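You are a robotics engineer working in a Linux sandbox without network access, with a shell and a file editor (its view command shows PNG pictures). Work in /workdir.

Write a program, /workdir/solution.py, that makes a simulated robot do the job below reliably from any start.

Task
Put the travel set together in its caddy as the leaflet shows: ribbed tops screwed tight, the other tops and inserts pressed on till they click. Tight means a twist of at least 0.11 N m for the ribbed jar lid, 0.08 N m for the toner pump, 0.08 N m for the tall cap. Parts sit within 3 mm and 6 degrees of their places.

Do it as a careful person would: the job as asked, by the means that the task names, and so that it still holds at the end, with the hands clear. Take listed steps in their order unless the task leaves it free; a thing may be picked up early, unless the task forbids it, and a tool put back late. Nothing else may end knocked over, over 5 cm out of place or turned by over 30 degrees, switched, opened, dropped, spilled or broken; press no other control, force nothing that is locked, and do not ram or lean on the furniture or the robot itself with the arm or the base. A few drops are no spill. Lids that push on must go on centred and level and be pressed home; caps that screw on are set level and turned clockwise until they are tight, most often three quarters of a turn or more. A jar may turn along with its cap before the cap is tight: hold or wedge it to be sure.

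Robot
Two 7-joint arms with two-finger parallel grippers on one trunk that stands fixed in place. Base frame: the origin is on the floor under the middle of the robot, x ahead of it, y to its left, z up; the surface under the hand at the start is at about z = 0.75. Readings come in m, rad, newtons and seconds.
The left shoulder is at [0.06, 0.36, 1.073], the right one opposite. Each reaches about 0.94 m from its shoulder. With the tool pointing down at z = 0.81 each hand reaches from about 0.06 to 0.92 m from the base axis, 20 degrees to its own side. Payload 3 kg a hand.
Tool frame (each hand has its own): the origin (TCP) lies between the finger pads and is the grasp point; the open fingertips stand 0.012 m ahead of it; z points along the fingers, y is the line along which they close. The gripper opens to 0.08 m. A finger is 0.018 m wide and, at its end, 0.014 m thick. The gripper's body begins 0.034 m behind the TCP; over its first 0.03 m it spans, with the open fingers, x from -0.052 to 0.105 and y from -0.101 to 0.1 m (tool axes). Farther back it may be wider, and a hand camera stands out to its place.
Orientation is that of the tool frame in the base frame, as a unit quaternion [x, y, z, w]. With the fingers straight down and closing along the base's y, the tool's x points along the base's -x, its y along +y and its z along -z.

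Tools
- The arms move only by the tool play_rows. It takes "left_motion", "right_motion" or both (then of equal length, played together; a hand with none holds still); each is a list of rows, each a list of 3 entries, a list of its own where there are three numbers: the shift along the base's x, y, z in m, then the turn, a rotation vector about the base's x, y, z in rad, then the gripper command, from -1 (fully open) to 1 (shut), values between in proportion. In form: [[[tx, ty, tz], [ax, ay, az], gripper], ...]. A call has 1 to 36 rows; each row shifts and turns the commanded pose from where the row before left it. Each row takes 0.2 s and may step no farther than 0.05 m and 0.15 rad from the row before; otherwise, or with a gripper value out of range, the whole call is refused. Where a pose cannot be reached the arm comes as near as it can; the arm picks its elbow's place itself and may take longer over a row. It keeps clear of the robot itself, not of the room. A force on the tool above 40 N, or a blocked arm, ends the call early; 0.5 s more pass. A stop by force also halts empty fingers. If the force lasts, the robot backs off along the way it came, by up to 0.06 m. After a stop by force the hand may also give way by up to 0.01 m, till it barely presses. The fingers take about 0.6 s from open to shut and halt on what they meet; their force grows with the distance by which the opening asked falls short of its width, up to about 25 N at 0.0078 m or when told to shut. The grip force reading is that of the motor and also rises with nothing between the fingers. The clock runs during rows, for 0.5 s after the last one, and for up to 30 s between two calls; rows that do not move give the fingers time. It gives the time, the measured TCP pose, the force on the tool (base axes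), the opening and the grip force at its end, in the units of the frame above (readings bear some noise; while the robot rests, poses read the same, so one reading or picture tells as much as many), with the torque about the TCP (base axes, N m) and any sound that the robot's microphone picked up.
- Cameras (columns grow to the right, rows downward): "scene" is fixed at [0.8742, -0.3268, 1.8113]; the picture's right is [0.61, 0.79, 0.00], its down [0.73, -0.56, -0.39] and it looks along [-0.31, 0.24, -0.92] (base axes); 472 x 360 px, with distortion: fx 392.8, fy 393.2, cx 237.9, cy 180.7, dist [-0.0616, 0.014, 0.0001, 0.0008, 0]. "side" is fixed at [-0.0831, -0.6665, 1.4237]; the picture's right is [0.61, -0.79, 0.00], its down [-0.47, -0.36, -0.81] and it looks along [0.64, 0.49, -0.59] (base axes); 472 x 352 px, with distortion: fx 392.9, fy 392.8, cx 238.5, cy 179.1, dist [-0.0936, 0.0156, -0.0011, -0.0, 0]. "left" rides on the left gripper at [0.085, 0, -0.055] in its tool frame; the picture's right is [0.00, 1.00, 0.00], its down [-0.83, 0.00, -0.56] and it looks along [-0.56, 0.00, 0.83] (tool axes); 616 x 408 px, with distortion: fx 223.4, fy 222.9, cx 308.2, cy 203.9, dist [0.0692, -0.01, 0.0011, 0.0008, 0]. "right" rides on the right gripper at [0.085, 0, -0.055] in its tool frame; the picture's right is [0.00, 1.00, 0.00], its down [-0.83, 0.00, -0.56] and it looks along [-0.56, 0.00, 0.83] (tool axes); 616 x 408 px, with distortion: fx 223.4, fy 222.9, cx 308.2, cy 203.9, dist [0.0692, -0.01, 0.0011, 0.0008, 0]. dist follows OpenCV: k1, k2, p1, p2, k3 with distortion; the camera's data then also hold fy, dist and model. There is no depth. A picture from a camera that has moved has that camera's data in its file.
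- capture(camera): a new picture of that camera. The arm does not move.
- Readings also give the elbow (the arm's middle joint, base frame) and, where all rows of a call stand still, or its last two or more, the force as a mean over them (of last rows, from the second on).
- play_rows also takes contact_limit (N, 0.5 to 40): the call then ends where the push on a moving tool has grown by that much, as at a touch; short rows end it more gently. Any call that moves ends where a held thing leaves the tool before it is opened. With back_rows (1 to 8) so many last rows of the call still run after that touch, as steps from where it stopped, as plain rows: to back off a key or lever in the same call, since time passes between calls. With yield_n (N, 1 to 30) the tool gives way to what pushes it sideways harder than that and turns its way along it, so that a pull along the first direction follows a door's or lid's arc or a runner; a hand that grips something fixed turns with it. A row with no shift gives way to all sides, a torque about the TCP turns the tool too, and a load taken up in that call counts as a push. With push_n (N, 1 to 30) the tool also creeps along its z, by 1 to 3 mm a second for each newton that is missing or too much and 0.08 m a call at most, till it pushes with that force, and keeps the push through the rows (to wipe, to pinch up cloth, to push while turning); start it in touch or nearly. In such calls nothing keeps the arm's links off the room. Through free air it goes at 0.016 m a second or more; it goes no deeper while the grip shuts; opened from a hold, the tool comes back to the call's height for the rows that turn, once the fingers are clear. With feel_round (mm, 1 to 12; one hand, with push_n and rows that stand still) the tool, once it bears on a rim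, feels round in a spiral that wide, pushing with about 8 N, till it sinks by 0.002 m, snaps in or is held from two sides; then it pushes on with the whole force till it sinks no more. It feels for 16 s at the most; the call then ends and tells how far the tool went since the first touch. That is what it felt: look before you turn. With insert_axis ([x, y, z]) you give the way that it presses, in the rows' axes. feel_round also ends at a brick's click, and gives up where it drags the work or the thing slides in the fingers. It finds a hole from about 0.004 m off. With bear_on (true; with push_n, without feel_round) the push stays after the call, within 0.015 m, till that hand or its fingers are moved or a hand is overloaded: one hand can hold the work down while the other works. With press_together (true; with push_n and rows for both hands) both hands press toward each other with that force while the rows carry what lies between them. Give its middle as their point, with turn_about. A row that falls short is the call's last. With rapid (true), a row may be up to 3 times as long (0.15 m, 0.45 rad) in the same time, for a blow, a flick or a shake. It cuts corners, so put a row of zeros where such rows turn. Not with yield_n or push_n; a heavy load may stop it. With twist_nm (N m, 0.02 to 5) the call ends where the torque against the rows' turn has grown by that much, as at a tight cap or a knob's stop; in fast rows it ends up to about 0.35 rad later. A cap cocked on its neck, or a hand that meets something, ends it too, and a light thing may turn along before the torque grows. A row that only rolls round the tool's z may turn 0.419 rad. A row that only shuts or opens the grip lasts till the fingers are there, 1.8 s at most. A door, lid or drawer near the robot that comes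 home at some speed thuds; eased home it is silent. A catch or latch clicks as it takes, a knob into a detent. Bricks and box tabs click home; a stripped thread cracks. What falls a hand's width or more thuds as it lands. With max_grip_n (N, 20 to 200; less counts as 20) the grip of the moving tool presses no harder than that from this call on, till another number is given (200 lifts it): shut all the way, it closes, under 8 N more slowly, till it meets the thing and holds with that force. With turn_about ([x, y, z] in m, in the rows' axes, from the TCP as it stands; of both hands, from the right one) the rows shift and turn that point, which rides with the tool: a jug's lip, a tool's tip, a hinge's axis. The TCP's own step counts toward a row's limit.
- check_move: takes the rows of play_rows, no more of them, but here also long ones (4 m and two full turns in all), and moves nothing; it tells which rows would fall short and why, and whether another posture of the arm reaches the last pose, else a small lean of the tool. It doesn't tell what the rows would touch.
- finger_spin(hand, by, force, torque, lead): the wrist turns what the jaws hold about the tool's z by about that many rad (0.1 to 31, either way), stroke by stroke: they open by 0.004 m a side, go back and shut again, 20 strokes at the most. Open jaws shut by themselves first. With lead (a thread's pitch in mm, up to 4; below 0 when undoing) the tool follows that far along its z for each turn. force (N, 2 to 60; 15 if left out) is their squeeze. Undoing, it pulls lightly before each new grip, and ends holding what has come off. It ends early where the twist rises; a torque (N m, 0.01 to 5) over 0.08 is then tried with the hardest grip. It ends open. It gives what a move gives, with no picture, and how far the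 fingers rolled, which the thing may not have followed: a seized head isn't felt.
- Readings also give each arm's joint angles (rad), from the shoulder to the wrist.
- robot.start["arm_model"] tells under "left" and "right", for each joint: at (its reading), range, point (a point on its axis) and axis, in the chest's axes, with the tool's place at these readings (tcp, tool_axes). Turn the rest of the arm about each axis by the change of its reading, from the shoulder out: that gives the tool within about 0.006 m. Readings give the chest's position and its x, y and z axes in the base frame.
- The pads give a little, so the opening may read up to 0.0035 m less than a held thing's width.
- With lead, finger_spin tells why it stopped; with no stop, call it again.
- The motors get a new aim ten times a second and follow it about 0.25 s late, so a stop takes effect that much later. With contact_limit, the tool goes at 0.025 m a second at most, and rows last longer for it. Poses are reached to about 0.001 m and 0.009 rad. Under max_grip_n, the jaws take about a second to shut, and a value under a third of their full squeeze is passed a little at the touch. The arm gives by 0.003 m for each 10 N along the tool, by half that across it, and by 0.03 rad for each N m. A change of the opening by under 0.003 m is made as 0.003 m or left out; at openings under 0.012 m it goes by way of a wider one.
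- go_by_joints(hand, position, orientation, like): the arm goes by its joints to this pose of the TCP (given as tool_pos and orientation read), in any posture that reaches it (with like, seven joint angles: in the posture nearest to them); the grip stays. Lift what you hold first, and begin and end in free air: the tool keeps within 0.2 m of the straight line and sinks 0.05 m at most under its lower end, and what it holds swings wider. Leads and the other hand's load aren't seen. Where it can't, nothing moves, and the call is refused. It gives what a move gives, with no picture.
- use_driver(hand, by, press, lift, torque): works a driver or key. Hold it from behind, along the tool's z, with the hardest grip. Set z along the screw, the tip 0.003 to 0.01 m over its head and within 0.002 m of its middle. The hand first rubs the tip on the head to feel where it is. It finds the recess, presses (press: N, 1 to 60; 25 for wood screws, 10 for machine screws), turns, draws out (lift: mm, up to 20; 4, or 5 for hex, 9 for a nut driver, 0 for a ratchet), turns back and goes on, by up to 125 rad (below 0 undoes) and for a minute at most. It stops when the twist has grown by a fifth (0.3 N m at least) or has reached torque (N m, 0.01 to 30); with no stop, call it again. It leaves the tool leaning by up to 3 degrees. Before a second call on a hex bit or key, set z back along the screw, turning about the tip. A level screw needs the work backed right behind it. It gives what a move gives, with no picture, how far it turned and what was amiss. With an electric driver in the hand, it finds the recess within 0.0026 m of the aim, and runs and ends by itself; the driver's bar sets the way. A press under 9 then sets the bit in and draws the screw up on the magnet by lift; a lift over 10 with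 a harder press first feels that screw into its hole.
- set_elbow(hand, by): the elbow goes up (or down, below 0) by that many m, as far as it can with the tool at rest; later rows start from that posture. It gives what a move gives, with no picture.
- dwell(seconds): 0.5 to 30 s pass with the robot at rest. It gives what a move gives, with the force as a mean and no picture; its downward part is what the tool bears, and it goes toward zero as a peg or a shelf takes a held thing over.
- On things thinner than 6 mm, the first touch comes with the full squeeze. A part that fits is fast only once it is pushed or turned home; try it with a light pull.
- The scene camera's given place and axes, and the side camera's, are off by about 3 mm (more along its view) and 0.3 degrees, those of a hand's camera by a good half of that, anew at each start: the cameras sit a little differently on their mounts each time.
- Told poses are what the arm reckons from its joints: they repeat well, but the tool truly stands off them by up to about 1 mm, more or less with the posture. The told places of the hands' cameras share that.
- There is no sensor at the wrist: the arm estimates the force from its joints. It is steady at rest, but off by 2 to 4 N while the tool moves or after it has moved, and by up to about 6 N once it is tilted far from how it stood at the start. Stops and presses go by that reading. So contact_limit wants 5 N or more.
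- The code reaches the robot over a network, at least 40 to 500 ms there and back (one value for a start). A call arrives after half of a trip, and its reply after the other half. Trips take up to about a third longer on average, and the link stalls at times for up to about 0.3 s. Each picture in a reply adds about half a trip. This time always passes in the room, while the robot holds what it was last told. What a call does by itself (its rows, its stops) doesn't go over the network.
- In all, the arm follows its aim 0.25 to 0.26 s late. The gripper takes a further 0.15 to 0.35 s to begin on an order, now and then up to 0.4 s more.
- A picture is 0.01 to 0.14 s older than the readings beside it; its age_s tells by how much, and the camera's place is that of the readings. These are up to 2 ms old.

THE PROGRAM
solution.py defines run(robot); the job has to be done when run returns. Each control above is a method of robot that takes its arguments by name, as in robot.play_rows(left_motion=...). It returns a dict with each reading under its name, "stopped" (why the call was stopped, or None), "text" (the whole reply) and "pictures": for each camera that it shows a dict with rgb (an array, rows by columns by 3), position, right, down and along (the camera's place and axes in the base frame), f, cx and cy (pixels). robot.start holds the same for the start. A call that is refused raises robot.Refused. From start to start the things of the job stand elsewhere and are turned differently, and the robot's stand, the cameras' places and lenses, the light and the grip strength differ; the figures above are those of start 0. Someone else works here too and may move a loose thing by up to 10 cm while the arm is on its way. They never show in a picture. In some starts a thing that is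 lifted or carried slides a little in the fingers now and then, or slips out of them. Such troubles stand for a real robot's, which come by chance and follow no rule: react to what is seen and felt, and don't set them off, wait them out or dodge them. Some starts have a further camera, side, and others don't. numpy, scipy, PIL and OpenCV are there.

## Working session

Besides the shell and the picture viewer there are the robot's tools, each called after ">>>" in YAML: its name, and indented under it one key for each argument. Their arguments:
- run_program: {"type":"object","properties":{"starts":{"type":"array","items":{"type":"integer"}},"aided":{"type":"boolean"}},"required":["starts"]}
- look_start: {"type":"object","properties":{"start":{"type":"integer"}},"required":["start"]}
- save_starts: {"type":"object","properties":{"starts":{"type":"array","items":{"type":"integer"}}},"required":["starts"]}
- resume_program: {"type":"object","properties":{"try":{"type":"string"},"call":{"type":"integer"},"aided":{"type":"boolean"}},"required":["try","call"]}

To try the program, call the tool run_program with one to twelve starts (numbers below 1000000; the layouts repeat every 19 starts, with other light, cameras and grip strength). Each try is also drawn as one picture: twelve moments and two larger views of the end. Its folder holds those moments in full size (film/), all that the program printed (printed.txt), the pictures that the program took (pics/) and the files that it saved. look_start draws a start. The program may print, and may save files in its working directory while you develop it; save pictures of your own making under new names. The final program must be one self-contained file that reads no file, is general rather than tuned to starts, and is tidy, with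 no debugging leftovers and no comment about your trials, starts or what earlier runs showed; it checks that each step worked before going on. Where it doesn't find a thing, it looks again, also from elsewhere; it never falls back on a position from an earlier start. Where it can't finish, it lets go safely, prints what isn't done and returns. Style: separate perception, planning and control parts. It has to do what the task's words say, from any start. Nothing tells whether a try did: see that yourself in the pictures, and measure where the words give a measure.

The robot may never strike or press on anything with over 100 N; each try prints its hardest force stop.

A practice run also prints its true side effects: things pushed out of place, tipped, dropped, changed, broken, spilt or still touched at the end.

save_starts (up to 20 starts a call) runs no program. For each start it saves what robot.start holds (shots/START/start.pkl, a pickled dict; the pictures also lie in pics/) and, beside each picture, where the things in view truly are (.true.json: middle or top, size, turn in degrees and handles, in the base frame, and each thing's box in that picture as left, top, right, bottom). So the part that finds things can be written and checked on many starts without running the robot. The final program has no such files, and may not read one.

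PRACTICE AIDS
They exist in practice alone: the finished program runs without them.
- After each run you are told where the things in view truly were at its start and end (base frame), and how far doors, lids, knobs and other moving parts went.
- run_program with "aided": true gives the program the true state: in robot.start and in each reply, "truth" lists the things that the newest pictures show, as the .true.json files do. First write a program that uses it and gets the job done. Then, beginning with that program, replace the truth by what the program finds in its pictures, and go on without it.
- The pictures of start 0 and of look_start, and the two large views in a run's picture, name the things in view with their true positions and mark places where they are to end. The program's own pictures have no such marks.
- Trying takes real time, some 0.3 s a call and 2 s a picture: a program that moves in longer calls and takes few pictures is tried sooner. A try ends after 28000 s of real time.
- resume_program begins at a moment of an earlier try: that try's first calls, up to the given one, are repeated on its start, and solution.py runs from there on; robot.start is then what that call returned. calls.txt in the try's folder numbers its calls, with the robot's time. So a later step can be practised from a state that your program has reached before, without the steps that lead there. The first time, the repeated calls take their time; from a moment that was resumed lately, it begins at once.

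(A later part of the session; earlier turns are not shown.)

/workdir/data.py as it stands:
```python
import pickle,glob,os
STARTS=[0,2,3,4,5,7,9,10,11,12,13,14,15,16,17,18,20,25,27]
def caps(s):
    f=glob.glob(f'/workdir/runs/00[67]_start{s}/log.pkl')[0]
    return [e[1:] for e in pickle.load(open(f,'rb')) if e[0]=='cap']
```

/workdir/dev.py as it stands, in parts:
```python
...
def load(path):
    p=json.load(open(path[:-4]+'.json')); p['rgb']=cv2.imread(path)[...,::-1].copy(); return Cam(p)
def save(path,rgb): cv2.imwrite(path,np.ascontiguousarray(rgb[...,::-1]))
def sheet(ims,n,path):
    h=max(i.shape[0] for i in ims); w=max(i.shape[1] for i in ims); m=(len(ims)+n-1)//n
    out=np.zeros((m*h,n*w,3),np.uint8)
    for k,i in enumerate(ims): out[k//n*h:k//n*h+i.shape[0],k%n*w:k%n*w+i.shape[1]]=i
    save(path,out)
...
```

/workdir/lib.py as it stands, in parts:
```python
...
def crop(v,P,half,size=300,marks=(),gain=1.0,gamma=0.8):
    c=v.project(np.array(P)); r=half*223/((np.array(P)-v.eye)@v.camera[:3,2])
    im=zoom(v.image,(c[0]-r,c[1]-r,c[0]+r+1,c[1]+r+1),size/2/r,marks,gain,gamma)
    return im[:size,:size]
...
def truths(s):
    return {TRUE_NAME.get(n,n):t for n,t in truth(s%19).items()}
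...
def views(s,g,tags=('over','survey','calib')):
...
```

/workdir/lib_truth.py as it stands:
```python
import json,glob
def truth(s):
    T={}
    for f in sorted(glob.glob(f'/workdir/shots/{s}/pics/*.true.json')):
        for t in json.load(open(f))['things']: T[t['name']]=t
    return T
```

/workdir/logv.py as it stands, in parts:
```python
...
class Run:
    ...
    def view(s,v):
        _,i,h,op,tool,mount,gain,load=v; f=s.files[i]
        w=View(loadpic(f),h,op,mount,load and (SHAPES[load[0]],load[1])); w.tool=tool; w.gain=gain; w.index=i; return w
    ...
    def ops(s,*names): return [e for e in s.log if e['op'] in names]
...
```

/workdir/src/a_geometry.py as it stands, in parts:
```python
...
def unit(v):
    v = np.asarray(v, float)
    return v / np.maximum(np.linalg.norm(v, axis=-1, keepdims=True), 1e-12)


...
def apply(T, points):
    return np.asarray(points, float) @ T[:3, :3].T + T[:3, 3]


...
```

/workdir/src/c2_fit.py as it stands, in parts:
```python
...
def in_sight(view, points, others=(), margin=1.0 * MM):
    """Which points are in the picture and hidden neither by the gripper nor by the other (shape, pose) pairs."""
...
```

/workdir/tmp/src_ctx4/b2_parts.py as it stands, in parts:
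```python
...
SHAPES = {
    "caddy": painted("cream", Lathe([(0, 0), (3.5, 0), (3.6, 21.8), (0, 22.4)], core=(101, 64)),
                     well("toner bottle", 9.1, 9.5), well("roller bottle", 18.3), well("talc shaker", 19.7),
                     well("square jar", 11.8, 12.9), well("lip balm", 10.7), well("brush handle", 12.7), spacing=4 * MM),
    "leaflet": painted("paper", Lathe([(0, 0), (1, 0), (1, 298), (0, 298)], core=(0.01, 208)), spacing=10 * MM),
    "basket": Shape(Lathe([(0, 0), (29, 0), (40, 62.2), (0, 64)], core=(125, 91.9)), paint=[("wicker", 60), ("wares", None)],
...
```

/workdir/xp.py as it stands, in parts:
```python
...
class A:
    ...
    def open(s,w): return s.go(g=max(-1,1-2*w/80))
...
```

```bash
cd /workdir && cat lib.py && python logv.py 28 | cut -c1-220
```

```text
import sys,glob,json,pickle,time
def use(*names):
    g=sys._getframe(1).f_globals
    for n in names:
        f=glob.glob(f'/workdir/src/{n}*.py')[0]; exec(compile(open(f).read(),f,'exec'),g)
import numpy as np, cv2
np.set_printoptions(linewidth=200,suppress=True,precision=2)
from data import *
from lib_truth import truth
from dev import save,sheet
def loadpic(path):
    p=json.load(open(path[:-4]+'.json')); p['rgb']=cv2.imread(path)[...,::-1].copy(); return p
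def zoom(img,box,k,marks=(),gain=1.0,gamma=1.0):
    x0,y0,x1,y1=box; M=np.array([[k,0,-x0*k+(k-1)/2],[0,k,-y0*k+(k-1)/2]],float)
    o=cv2.warpAffine(np.clip(255*(np.clip(img*gain,0,255)/255.)**gamma,0,255).astype(np.uint8),M,(int((x1-x0)*k),int((y1-y0)*k)),flags=cv2.INTER_CUBIC)
    for uv,col in marks:
        for u,v in uv@M[:,:2].T+M[:,2]: cv2.circle(o,(int(u*16),int(v*16)),14,col,-1,cv2.LINE_AA,4)
    return o
def truth_pose(t,S):
    import numpy as np
    T=np.eye(4); T[:3,3]=t['centre']; T[2,3]-=S.height/2
    a=np.radians(t.get('yaw',0) or 0); T[:2,:2]=[[np.cos(a),-np.sin(a)],[np.sin(a),np.cos(a)]]
    return T
def crop(v,P,half,size=300,marks=(),gain=1.0,gamma=0.8):
    c=v.project(np.array(P)); r=half*223/((np.array(P)-v.eye)@v.camera[:3,2])
    im=zoom(v.image,(c[0]-r,c[1]-r,c[0]+r+1,c[1]+r+1),size/2/r,marks,gain,gamma)
    return im[:size,:size]
TRUE_NAME={'ribbed jar lid':'jar lid','travel caddy':'caddy'}
def truths(s):
    return {TRUE_NAME.get(n,n):t for n,t in truth(s%19).items()}
_views={}
def views(s,g,tags=('over','survey','calib')):
    if s not in _views:
        C=caps(s); out=[]
        for h in g['HANDS']:
            V=[g['View'](p,h,0.08) for hh,tag,o,p in C if hh==h and o[h+'_width']>0.07 and tag!='calib']
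            M,sup=g['find_mount'](V)
            out+=[(tag,g['View'](p,h,o[h+'_width'],M)) for hh,tag,o,p in C if hh==h]
        _views[s]=out
    return [v for tag,v in _views[s] if tag in tags]
0 t0 survey []  (54s)
6 t13 find_fixtures [] True (0s)
27 t54 find_fixtures [] True (0s)
27 t54 find_parts 
27 t54 find_parts 
27 t54 next_move brush handle -> brush handle right lean 0 w24 seat cpu 1
27 t54 pick []  ERR Setback('the brush handle is not quite where it seemed to be') (29s)
31 t83 confirm brush handle True: e=[-1.  -0.7 -0.3] tilt 0/0 -> e=[-1.1 -0.5 -7.8] tilt 180/0
31 t83 next_move brush handle -> None cpu 9
31 t83 next_move lip balm -> lip balm left lean 0 w19 seat cpu 0
36 t105 confirm lip balm True: e=[ 0.2 -0.1 -0.6] tilt 0/0 -> e=[ 0.4  0.5 -0.1] tilt 0/0
41 t115 insert ['left', 'seat']  (14s)
45 t121 grip_seen lip balm d=[0. 0. 0.] rot 0.0
45 t121 follow_socket lip balm True caddy [-0.4  0.5  0.5] e=[ 0.2  0.3 -0.2] tilt 
51 t133 check_seated ['left', 'lip balm'] True (0s)
52 t133 follow_socket lip balm True caddy [-0.2 -0.   0.3] e=[0.1 0.3 0.1] tilt 0/0
52 t133 seen_seated lip balm e=[0.5 0.2 0.1] tilt 0/0
52 t133 next_move square jar -> square jar right lean 0 w47 seat cpu 0
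59 t148 confirm square jar True: e=[ 0.4 -0.   0.3] tilt 0/0 -> e=[-0.9 -0.4  0.6] tilt 0/0
62 t156 insert ['right', 'seat']  (14s)
66 t161 grip_seen square jar d=[0. 0. 0.] rot 0.0
66 t161 follow_socket square jar True caddy [-0.9 -0.5 -0.4] e=[-0.8 -0.3 -0.3] tilt 
73 t174 check_seated ['right', 'square jar'] True (0s)
74 t174 follow_socket square jar True caddy [ 0.   0.2 -0.1] e=[-0.8 -0.1 -0.4] tilt 
74 t174 seen_seated square jar e=[-0.7 -0.5  0.7] tilt 1/0
74 t174 next_move cream refill -> cream refill left lean 0 w33 seat cpu 0
79 t188 confirm cream refill True: e=[-0.  -0.1  0.6] tilt 0/0 -> e=[ 0.4 -0.   0.4] tilt 0/0
84 t198 insert ['left', 'seat']  (16s)
88 t204 grip_seen cream refill d=[0. 0. 0.] rot 0.0
88 t204 follow_socket cream refill True caddy [1.2 0.4 0.3] e=[ 0.4  0.3 -0.1] tilt  square jar [1.7 0.8 0.4] e=[0.8 0.2 1.2] tilt 0/0
94 t217 check_seated ['left', 'cream refill'] True (0s)
95 t217 follow_socket cream refill True caddy [ 0.2 -0.2 -0.1] e=[ 0.6  0.1 -0.2] tilt  square jar [ 0.2  0.3 -0.1] e=[1.  0.5 1.1] tilt 0/0
95 t217 seen_seated cream refill e=[ 0.1 -0.4 -0.1] tilt 1/0
95 t217 next_move balm cap -> balm cap left lean 48 w20 floor cpu 3
95 t217 pick []  ERR Setback('the balm cap is not quite where it seemed to be') (13s)
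101 t231 confirm balm cap True: e=[ 0.1 -0.5  0.4] tilt 88/89 -> e=[ 0.4 -0.2  1.7] tilt 92/89
101 t231 next_move balm cap -> balm cap left lean 13 w20 floor cpu 4
105 t240 confirm balm cap True: e=[ 0.4 -0.2  1.7] tilt 92/89 -> e=[ 0.3 -0.9  1.3] tilt 94/89
110 t250 set_down ['left', 'floor']  (13s)
112 t255 grip_seen balm cap d=[0. 0. 0.] rot 0.0
116 t263 next_move balm cap -> balm cap left lean 50 w20 floor cpu 2
116 t263 pick []  ERR Setback('the balm cap is not quite where it seemed to be') (10s)
120 t274 confirm balm cap True: e=[ 0.9  1.1 -0.8] tilt 90/90 -> e=[-0.2  0.9 -0. ] tilt 92/90
120 t274 next_move balm cap -> balm cap left lean 47 w20 floor cpu 2
120 t274 pick []  ERR Setback('the balm cap is not quite where it seemed to be') (7s)
124 t280 confirm balm cap True: e=[-0.2  0.9 -0. ] tilt 92/90 -> e=[ 0.8  0.2 -0.2] tilt 83/90
124 t280 next_move balm cap -> balm cap left lean 39 w20 floor cpu 1
124 t280 pick []  ERR Setback('the fingers did not get hold of the balm cap') (16s)
128 t291 confirm balm cap True: e=[ 0.8  0.2 -0.2] tilt 83/90 -> e=[-0.1  0.2 -0.2] tilt 90/90
131 t296 next_move balm cap -> balm cap left lean 0 w20 floor cpu 2
135 t303 confirm balm cap True: e=[-0.1  0.2 -0.2] tilt 90/90 -> e=[0.  0.7 0.7] tilt 90/90
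140 t313 set_down ['left', 'floor']  (12s)
142 t316 grip_seen balm cap d=[0.5 0.1 1.4] rot 0.4
146 t324 next_move balm cap -> balm cap left lean 50 w20 floor cpu 2
146 t324 pick []  ERR Setback('the balm cap is not quite where it seemed to be') (8s)
150 t332 confirm balm cap True: e=[ 0.1  0.1 -0.8] tilt 90/90 -> e=[0.1 0.3 0.9] tilt 91/90
150 t332 next_move balm cap -> balm cap left lean 14 w20 floor cpu 4
150 t332 pick []  ERR Setback('the balm cap is not quite where it seemed to be') (10s)
154 t341 confirm balm cap True: e=[0.1 0.3 0.9] tilt 91/90 -> e=[ 1.2  0.8 -1.2] tilt 86/90
154 t341 next_move balm cap -> balm cap left lean 51 w20 floor cpu 4
154 t341 pick []  ERR Setback('the balm cap is not quite where it seemed to be') (10s)
158 t351 confirm balm cap True: e=[ 1.2  0.8 -1.2] tilt 86/90 -> e=[0.  0.3 0.5] tilt 91/90
158 t351 next_move balm cap -> balm cap left lean 14 w20 floor cpu 4
158 t351 pick []  ERR Setback('the balm cap is not quite where it seemed to be') (10s)
162 t361 confirm balm cap True: e=[0.  0.3 0.5] tilt 91/90 -> e=[ 1.2  0.7 -0.6] tilt 85/90
162 t361 next_move balm cap -> balm cap left lean 50 w20 floor cpu 5
162 t361 pick []  ERR Setback('the balm cap is not quite where it seemed to be') (10s)
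166 t371 confirm balm cap True: e=[ 1.2  0.7 -0.6] tilt 85/90 -> e=[ 0.2 -0.1  0.3] tilt 90/90
166 t371 next_move balm cap -> balm cap left lean 15 w20 floor cpu 4
166 t371 pick []  ERR Setback('the balm cap is not quite where it seemed to be') (9s)
170 t380 confirm balm cap True: e=[ 0.2 -0.1  0.3] tilt 90/90 -> e=[ 1.5  1.2 -2.1] tilt 85/90
170 t380 next_move jar lid -> jar lid right lean 0 w48 seat cpu 0
175 t395 confirm jar lid True: e=[ 0.4 -0.4  0.6] tilt 0/0 -> e=[-0.5 -0.6  1.1] tilt 0/0
178 t402 insert ['right', 'seat']  (14s)
182 t407 grip_seen jar lid d=[0. 0. 0.] rot 0.0
182 t407 follow_socket jar lid True caddy [-1.3 -0.4 -0.1] e=[-0.7 -0.4 -0.3] tilt  square jar [-1.2 -0.4 -0.2] e=[-0.1  0.1  0.9] tilt 
186 t416 screw_on ['right', 'jar lid']  (49s)
202 t465 check_seated ['right', 'jar lid'] True (0s)
203 t465 follow_socket jar lid True caddy [-2.1 -0.8 -0.1] e=[-0.8 -0.1 -0.4] tilt  square jar [-0.2 -0.9 -0.2] e=[-0.4  0.2  0.6] tilt 
203 t465 seen_seated jar lid e=[-0.8 -0.1 -0. ] tilt 1/0
203 t465 square_up ['right', 'jar lid'] True (10s)
209 t475 follow_socket jar lid True caddy [ 0.2 -0.  -0.1] e=[-0.6 -0.2 -0.5] tilt  square jar [-0.   0.1 -0.1] e=[-1.4 -0.6  0.5] tilt 
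209 t475 square_up ['right', 'jar lid'] False (0s)
209 t475 next_move talc shaker -> talc shaker right lean 0 w38 seat cpu 0
209 t475 pick []  ERR Setback('the talc shaker is not quite where it seemed to be') (6s)
213 t481 confirm talc shaker True: e=[-1. -0. -0.] tilt 0/0 -> e=[-0.5  0.2 -5.7] tilt 179/0
213 t481 next_move talc shaker -> talc shaker right lean 44 w38 floor cpu 2
219 t494 confirm talc shaker True: e=[-0.5  0.2 -5.7] tilt 179/0 -> e=[-0.9  0.5 -4.9] tilt 178/0
222 t502 set_down ['right', 'floor']  (13s)
224 t507 grip_seen talc shaker d=[0. 0. 0.] rot 0.0
228 t515 next_move talc shaker -> talc shaker right lean 50 w38 floor cpu 12
228 t515 pick []  ERR Setback('the talc shaker is not quite where it seemed to be') (21s)
232 t536 confirm talc shaker True: e=[-6.3  6.  -0.1] tilt 90/90 -> e=[-0.7  1.1 -0.4] tilt 88/90
232 t536 next_move talc shaker -> talc shaker right lean 48 w38 floor cpu 13
238 t560 confirm talc shaker True: e=[-0.7  1.1 -0.4] tilt 88/90 -> e=[-0.1  0.4  0.3] tilt 90/90
241 t568 set_down ['right', 'floor']  (16s)
245 t576 grip_seen talc shaker d=[-0.9 -0.1  1.4] rot 2.0
249 t584 next_move talc shaker -> talc shaker right lean 0 w38 seat cpu 0
249 t584 pick []  ERR Setback('the talc shaker is not quite where it seemed to be') (6s)
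253 t590 confirm talc shaker True: e=[-0.   2.  -0.4] tilt 0/0 -> e=[-1.   0.8 -6.2] tilt 179/0
253 t590 next_move talc shaker -> talc shaker right lean 44 w38 floor cpu 2
253 t590 pick []  ERR Setback('the talc shaker is not quite where it seemed to be') (8s)
257 t598 confirm talc shaker True: e=[-1.   0.8 -6.2] tilt 179/0 -> e=[ 0.3  1.  -0.7] tilt 0/0
257 t598 next_move talc shaker -> talc shaker right lean 0 w38 seat cpu 0
257 t598 pick []  ERR Setback('the talc shaker is not quite where it seemed to be') (8s)
261 t606 confirm talc shaker True: e=[ 0.3  1.  -0.7] tilt 0/0 -> e=[-1.3  0.8 -6.1] tilt 179/0
261 t606 next_move talc shaker -> talc shaker right lean 44 w38 floor cpu 2
261 t606 pick []  ERR Setback('the talc shaker is not quite where it seemed to be') (10s)
265 t617 confirm talc shaker True: e=[-1.3  0.8 -6.1] tilt 179/0 -> e=[ 0.2  1.3 -0.6] tilt 0/0
265 t617 next_move talc shaker -> talc shaker right lean 0 w38 seat cpu 0
265 t617 pick []  ERR Setback('the talc shaker is not quite where it seemed to be') (9s)
269 t625 confirm talc shaker True: e=[ 0.2  1.3 -0.6] tilt 0/0 -> e=[-1.1  0.8 -6.2] tilt 179/0
269 t625 next_move talc shaker -> talc shaker right lean 44 w38 floor cpu 2
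269 t625 pick []  ERR Setback('the talc shaker is not quite where it seemed to be') (9s)
273 t634 confirm talc shaker True: e=[-1.1  0.8 -6.2] tilt 179/0 -> e=[-0.   1.4 -0.5] tilt 0/0
273 t634 next_move talc shaker -> talc shaker right lean 0 w38 seat cpu 0
273 t634 pick []  ERR Setback('the talc shaker is not quite where it seemed to be') (7s)
277 t641 confirm talc shaker True: e=[-0.   1.4 -0.5] tilt 0/0 -> e=[-1.1  0.7 -6.3] tilt 179/0
277 t641 next_move talc shaker -> talc shaker right lean 44 w38 floor cpu 2
277 t641 pick []  ERR Setback('the talc shaker is not quite where it seemed to be') (9s)
281 t650 confirm talc shaker True: e=[-1.1  0.7 -6.3] tilt 179/0 -> e=[-0.1  1.2 -0.7] tilt 0/0
281 t650 next_move roller bottle -> roller bottle right lean 0 w34 seat cpu 0
281 t650 pick []  ERR Setback('the roller bottle is not quite where it seemed to be') (10s)
285 t660 confirm roller bottle True: e=[ 0.2 -0.3  0.5] tilt 0/0 -> e=[-0.3 -1.2 -6.8] tilt 180/0
285 t660 next_move roller bottle -> roller bottle right lean 45 w34 floor cpu 2
289 t670 confirm roller bottle True: e=[-0.3 -1.2 -6.8] tilt 180/0 -> e=[-0.6 -0.9 -8.7] tilt 180/0
294 t681 set_down ['right', 'floor']  (14s)
296 t688 grip_seen roller bottle d=[0. 0. 0.] rot 0.0
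300 t695 next_move roller bottle -> roller bottle right lean 45 w34 floor cpu 10
306 t716 confirm roller bottle True: e=[-8.9 -3.7 -0.8] tilt 90/90 -> e=[-6.7 -4.6 -0.5] tilt 90/90
309 t724 set_down ['right', 'floor']  (10s)
311 t728 grip_seen roller bottle d=[0. 0. 0.] rot 0.0
314 t734 next_move roller bottle -> roller bottle right lean 0 w34 seat cpu 0
314 t734 pick []  ERR Setback('the roller bottle is not quite where it seemed to be') (7s)
318 t740 confirm roller bottle True: e=[-2.  -0.  -0.7] tilt 0/180 -> e=[-1.   0.7 -0.7] tilt 180/180
318 t740 next_move roller bottle -> roller bottle right lean 45 w34 floor cpu 3
324 t754 confirm roller bottle True: e=[-1.   0.7 -0.7] tilt 180/180 -> e=[-0.4  0.8 -0.5] tilt 179/180
329 t763 set_down ['right', 'floor']  (13s)
331 t767 grip_seen roller bottle d=[0. 0. 0.] rot 0.0
336 t776 next_move roller bottle -> roller bottle right lean 45 w34 floor cpu 11
342 t797 confirm roller bottle True: e=[ 2.1 -3.7  0.2] tilt 90/90 -> e=[0.1 0.3 0.3] tilt 91/90
347 t807 set_down ['right', 'floor']  (12s)
349 t811 grip_seen roller bottle d=[0. 0. 0.] rot 0.0
353 t819 next_move roller bottle -> roller bottle right lean 0 w34 seat cpu 0
353 t819 pick []  ERR Setback('the roller bottle is not quite where it seemed to be') (7s)
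357 t826 confirm roller bottle True: e=[-1.   2.   0.3] tilt 0/0 -> e=[-1.4  0.4 -6. ] tilt 180/0
357 t826 next_move roller bottle -> None cpu 3
357 t826 next_move toner bottle -> toner bottle left lean 0 w35 seat cpu 0
363 t841 confirm toner bottle True: e=[ 0.6  0.2 -0.3] tilt 0/0 -> e=[0.4 0.1 0.1] tilt 0/0
368 t852 insert ['left', 'seat']  (12s)
372 t856 grip_seen toner bottle d=[0. 0. 0.] rot 0.0
372 t856 follow_socket toner bottle True caddy [1.1 0.5 0.1] e=[ 0.5  0.3 -0.4] tilt 
378 t868 check_seated ['left', 'toner bottle'] True (0s)
379 t868 follow_socket toner bottle True caddy [-0.1 -0.  -0.1] e=[ 0.4  0.3 -0.4] tilt 
379 t868 seen_seated toner bottle e=[-0.   0.1  0. ] tilt 0/0
379 t868 next_move toner pump -> toner pump right lean 36 w27 stand cpu 1
384 t885 confirm toner pump True: e=[1.8 2.  0.9] tilt 91/89 -> e=[-1.  -0.3  0. ] tilt 89/89
389 t895 insert ['right', 'stand']  ERR Setback('the toner pump does not go in') (66s)
393 t902 grip_seen toner pump d=[-1.4 -0.1  1.6] rot 1.2
393 t902 follow_socket toner pump True pump stand [-0.5 -0.6 -0.1] 
403 t923 grip_seen toner pump d=[0. 0. 0.] rot 0.0
403 t923 follow_socket toner pump True pump stand [-0.2 -0.1 -0.1] 
413 t944 grip_seen toner pump d=[0. 0. 0.] rot 0.0
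413 t944 follow_socket toner pump True pump stand [0.2 0.1 0. ] 
419 t960 insert ['right', 'stand']  (20s)
423 t965 grip_seen toner pump d=[0. 0. 0.] rot 0.0
423 t965 follow_socket toner pump True pump stand [-0.2 -0.1  0.2] 
430 t983 next_move toner pump -> toner pump left lean 0 w27 seat cpu 0
437 t998 confirm toner pump True: e=[-0.9 -0.5  0.4] tilt 0/0 -> e=[ 0.4 -0.4  0.6] tilt 1/0
442 t1009 insert ['left', 'seat']  (20s)
446 t1015 grip_seen toner pump d=[0. 0. 0.] rot 0.0
446 t1015 follow_socket toner pump True caddy [0.5 0.3 0.2] e=[ 0.9  0.6 -0.3] tilt  toner bottle [ 0.4  0.4 -0. ] e=[0.4 0.3 0. ] tilt 0/0
449 t1029 screw_on ['left', 'toner pump']  (56s)
469 t1085 check_seated ['left', 'toner pump'] False (9s)
470 t1085 follow_socket toner pump True caddy [ 0.1 -0.3  0.3] e=[ 1.   0.3 -0. ] tilt  toner bottle [ 0.5 -0.7  0.4] e=[-0.2 -0.4  0.4] tilt 
470 t1085 seen_seated toner pump none
473 t1090 follow_socket toner pump True caddy [ 0.   0.2 -0. ] e=[ 1.1  0.5 -0. ] tilt  toner bottle [0.7 0.5 0.3] e=[0.5 0.1 0.7] tilt 0/0
473 t1090 seen_seated toner pump none
476 t1094 search ['toner pump']  (63s)
485 t1111 find_parts toner pump none
495 t1132 find_parts toner pump none
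506 t1158 find_parts toner pump none
```

View /workdir/start0/pics/000_scene.png

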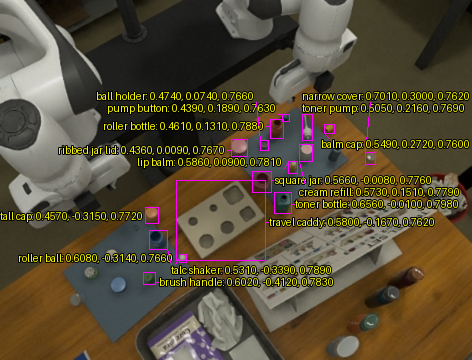

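```bash
cd /workdir && cat > t.py <<'EOF'
from logv import *
R=Run(28); ims=[]
for e in R.ops('confirm'):
    if e['args'][0]=='balm cap':
        T=e['after']['balm cap']
        for v in e['args'][1]:
            w=R.view(v); ims.append(crop(w,apply(T,SHAPES['balm cap'].heart),0.025,200,gamma=1))
print(len(ims))
save('tmp/a.png',np.vstack([np.hstack(ims[i:i+6]) for i in range(0,24,6)]))
for s in range(19):
    print(s,[(n,t['tilt']) for n,t in truths(s).items() if t.get('tilt',0)>3])
EOF
python t.py; sed -n 1,20p dev.py
```

```text
24
0 [('toner pump', 90), ('balm cap', 89), ('tall cap', 15)]
1 [('toner pump', 88)]
2 [('jar lid', 15), ('toner pump', 89)]
3 [('toner pump', 90), ('narrow cover', 90)]
4 [('square jar', 15), ('toner bottle', 71), ('brush handle', 90), ('toner pump', 90), ('tall cap', 18)]
5 [('toner pump', 90)]
6 [('talc shaker', 57), ('toner pump', 90), ('narrow cover', 89)]
7 [('toner pump', 88), ('narrow cover', 16)]
8 [('toner pump', 88), ('narrow cover', 89)]
9 [('roller bottle', 90), ('jar lid', 11), ('toner pump', 89), ('narrow cover', 17)]
10 [('toner pump', 90)]
11 [('square jar', 13), ('brush handle', 51), ('toner pump', 90), ('balm cap', 89)]
12 [('roller bottle', 68), ('toner pump', 90)]
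13 [('brush handle', 90), ('toner pump', 90)]
14 [('toner pump', 90), ('ball holder', 19)]
15 [('jar lid', 9), ('toner pump', 90), ('narrow cover', 16)]
16 [('toner pump', 89), ('balm cap', 89), ('tall cap', 13)]
17 [('square jar', 13), ('lip balm', 90), ('toner pump', 89), ('narrow cover', 14), ('balm cap', 90)]
18 [('jar lid', 14), ('toner pump', 90), ('balm cap', 20)]
from base import *
import json,glob
def load(path):
    p=json.load(open(path[:-4]+'.json')); p['rgb']=cv2.imread(path)[...,::-1].copy(); return Cam(p)
def save(path,rgb): cv2.imwrite(path,np.ascontiguousarray(rgb[...,::-1]))
def sheet(ims,n,path):
    h=max(i.shape[0] for i in ims); w=max(i.shape[1] for i in ims); m=(len(ims)+n-1)//n
    out=np.zeros((m*h,n*w,3),np.uint8)
    for k,i in enumerate(ims): out[k//n*h:k//n*h+i.shape[0],k%n*w:k%n*w+i.shape[1]]=i
    save(path,out)
def virt(c,P,half,size=300,up=(0,0,1),gain=1.0):
    """rectified crop looking at P, half-width in m at P"""
    P=np.array(P,float); z=P-c.pos; D=np.linalg.norm(z); z/=D
    x=np.cross(z,up); 
    if np.linalg.norm(x)<1e-3: x=np.cross(z,[1,0,0])
    x/=np.linalg.norm(x); y=np.cross(z,x)
    g=(np.arange(size)+.5)/size*2-1; X,Y=np.meshgrid(g*half,g*half)
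    uv=c.project(P+X[...,None]*x+Y[...,None]*y).astype(np.float32)
    return cv2.convertScaleAbs(cv2.remap(c.rgb,uv[...,0],uv[...,1],cv2.INTER_CUBIC),alpha=gain)
def planeview(c,O,ex,ey,xr,yr,ppm=4,grid=10,gain=1.5):
```

View /workdir/tmp/a.png

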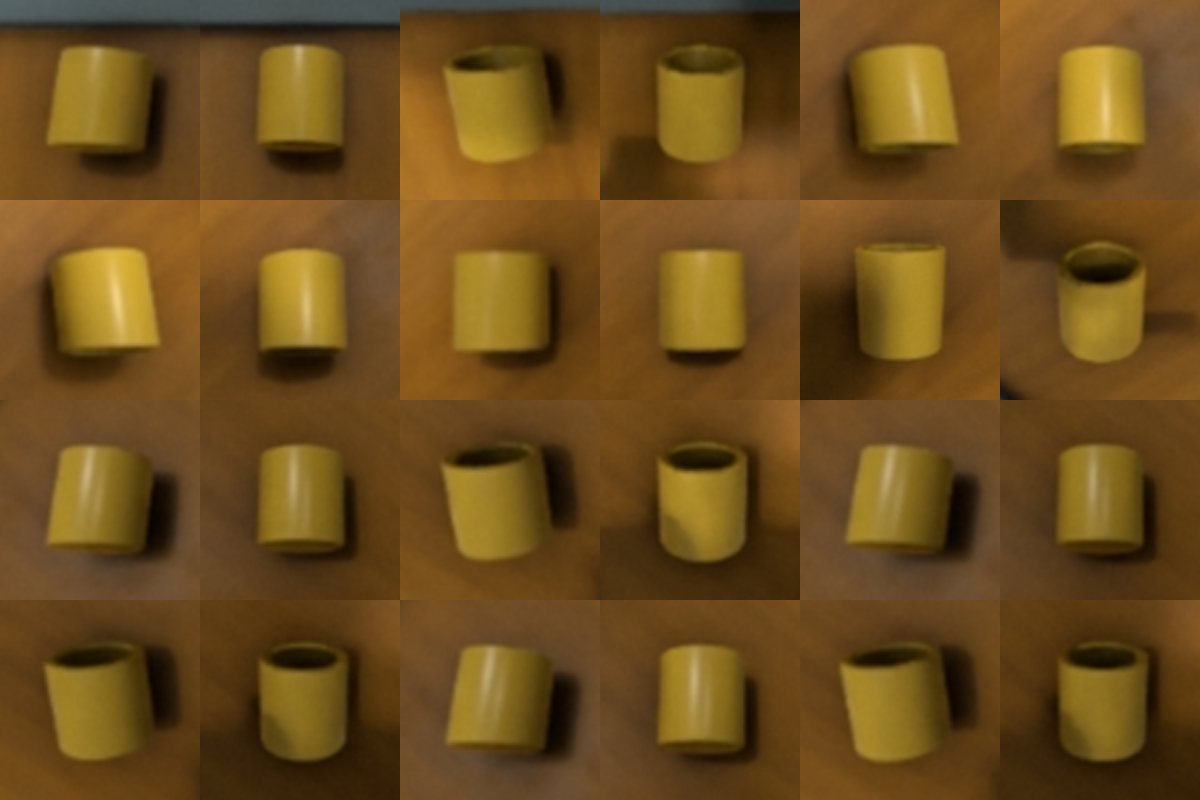

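```bash
cd /workdir && cat t_det.py | head -50; cat data.py; cat > t.py <<'EOF'
from logv import *
ims=[]
for s,n in ((3,'narrow cover'),(6,'narrow cover'),(8,'narrow cover'),(5,'wide cover')):
    st=[x for x in STARTS if x%19==s][0]
    D=pickle.load(open(f'tmp/det{st}.pkl','rb'))
    P=D['poses'] if 'poses' in D else D
    T=P[n]; T=T.pose if hasattr(T,'pose') else T
    V=views(st,globals(),('survey',)); c=apply(T,SHAPES[n].heart)
    V=sorted([v for v in V if in_sight(v,c[None])[0]],key=lambda v:np.linalg.norm(v.eye-c))[:6]
    for v in V: ims.append(crop(v,c,0.03,200,gamma=1)); print(s,n,round(float(unit(v.eye-c)@T[:3,2]),2),round(np.linalg.norm(v.eye-c),2))
    ims+=[ims[-1]*0]*(6-len(V))
sheet(ims,6,'tmp/a.png')
EOF
python t.py
```

```text
from lib import *
use('a_','b1','b2','b3','b4','c1','c2','c3','c4')
RIGHT={'roller ball','talc shaker','brush handle','tall cap','sifter','brush head','talc cap','wide cover'}
def prep(s):
    V=views(s,globals())
    for h in HANDS:
        g=colour_gain([v for v in views(s,globals(),('over','survey')) if v.hand==h])
        for v in V:
            if v.hand==h: v.gain=g
def detect(s):
    t0=time.time(); prep(s); rng=np.random.default_rng(0); O=views(s,globals(),('over',)); A=views(s,globals(),('over','survey')); F={}
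    table=find_table(A); E=Evidence(A,table,('wood',))
    F['left mat']=find_standing(SHAPES['mat'],E,around([0.5,0.3],np.array([0.35,0.3])),[-0.15,0,0.15],rng)
    F['right mat']=find_standing(SHAPES['mat'],E,around([0.5,-0.4],np.array([0.35,0.3])),[-0.15,0,0.15],rng)
    mid=(F['left mat'].pose[:3,3]+F['right mat'].pose[:3,3])/2
    E=Evidence(A,table)
    F['leaflet']=find_standing(SHAPES['leaflet'],E,around(mid[:2]+[0.275,0.2],np.array([0.125,0.3])),[-0.2,0,0.2],rng,LEAFLET_LEAN); E.explain(SHAPES['leaflet'],F['leaflet'].pose)
    F['basket']=find_standing(SHAPES['basket'],E,around(mid[:2]+[0.325,-0.25],np.array([0.125,0.25])),[-0.2,0,0.2],rng); E.explain(SHAPES['basket'],F['basket'].pose)
    F['caddy']=find_standing(SHAPES['caddy'],E,around(mid,0.17),np.arange(8)*np.pi/8,rng)
    F['pump stand']=fit_pose(SHAPES['pump stand'],F['left mat'].pose@STAND_ON_MAT,A,stiffness([3*MM,3*MM,1*MM],0.002))
    t1=time.time()
    for h in HANDS:
        E=Evidence([v for v in A if v.hand==h],table); others=[]
        for n in ('leaflet','basket','caddy','pump stand'): E.explain(SHAPES[n],F[n].pose)
        others=[(SHAPES[n],F[n].pose) for n in ('caddy','pump stand')]
        for n in LOOSE_ORDER:
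            if (n in RIGHT)!=(h=='right'): continue
            f=find_loose(n,E,around(F[h+' mat'].pose[:3,3],0.25,table),others,[F[k+' mat'].pose for k in HANDS],rng)
            t=truths(s).get(n)
            if t and np.abs(apply(f.pose,SHAPES[n].middle)-t['centre']).max()>0.01:
                g=find_loose(n,E,around(t['centre'],0.008),others,[F[k+' mat'].pose for k in HANDS],rng); print('   true',s,n,'sup %.2f fill %.2f worth %.2f vs %.2f'%(g.support,g.fill,g.worth,f.worth),(apply(g.pose,SHAPES[n].middle)-t['centre'])*1000)
            F[n]=f; E.explain(SHAPES[n],f.pose); others.append((SHAPES[n],f.pose))
    TT=truths(s); bad=[]
    for n,f in F.items():
        if n in TT:
            e=(apply(f.pose,SHAPES[n].middle)-TT[n]['centre'])*1000; dt=tilt_of(f.pose)/DEG-TT[n]['tilt']
            if n=='caddy': dt=wrapped(heading(f.pose[:3,0])-TT[n]['yaw']*DEG)/DEG
            if np.abs(e).max()>3 or (abs(dt)>5 and n!='roller ball'): bad.append('%s e=%s tilt %.0f/%d sup %.2f fill %.2f'%(n,e.round(0),tilt_of(f.pose)/DEG,TT[n]['tilt'],f.support,f.fill))
        elif f.support<(0.45 if n in LOOSE_ORDER else 0.33) or (f.fill<0.3 and n!='pump stand'): bad.append('%s? sup %.2f fill %.2f'%(n,f.support,f.fill))
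    print(s,'%.0f+%.0fs'%(t1-t0,time.time()-t1),' | '.join(bad),[n for n in LOOSE_ORDER if n not in F] or '',flush=True)
    pickle.dump({n:(f.pose,f.support,f.fill) for n,f in F.items()},open(f'tmp/det{s}.pkl','wb'))
    pickle.dump({n:f.worth for n,f in F.items()},open(f'tmp/worth{s}.pkl','wb'))
    import lib; lib._views.clear()
if __name__=='__main__':
    for s in (list(map(int,sys.argv[1:])) or STARTS): detect(s)
import pickle,glob,os
STARTS=[0,2,3,4,5,7,9,10,11,12,13,14,15,16,17,18,20,25,27]
def caps(s):
    f=glob.glob(f'/workdir/runs/00[67]_start{s}/log.pkl')[0]
    return [e[1:] for e in pickle.load(open(f,'rb')) if e[0]=='cap']Traceback (most recent call last):
  File "/workdir/t.py", line 8, in <module>
    V=views(st,globals(),('survey',)); c=apply(T,SHAPES[n].heart)
                                         ~~~~~^^^^^^^^^^^^^^^^^^^
  File "/workdir/src/a_geometry.py", line 54, in apply
    return np.asarray(points, float) @ T[:3, :3].T + T[:3, 3]
                                       ~^^^^^^^^
TypeError: tuple indices must be integers or slices, not tuple
```

```bash
cd /workdir && sed -i "s/T=P\[n\]; T=T.pose if hasattr(T,'pose') else T/T=P[n][0]/" t.py && python t.py
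```

```text
3 narrow cover -0.26 0.25
3 narrow cover -0.32 0.3
3 narrow cover -0.71 0.33
3 narrow cover -0.7 0.39
3 narrow cover -0.46 0.39
6 narrow cover -0.06 0.24
6 narrow cover -0.62 0.3
6 narrow cover 0.0 0.33
8 narrow cover -0.07 0.23
8 narrow cover -0.18 0.28
8 narrow cover -0.72 0.34
8 narrow cover -0.67 0.37
```

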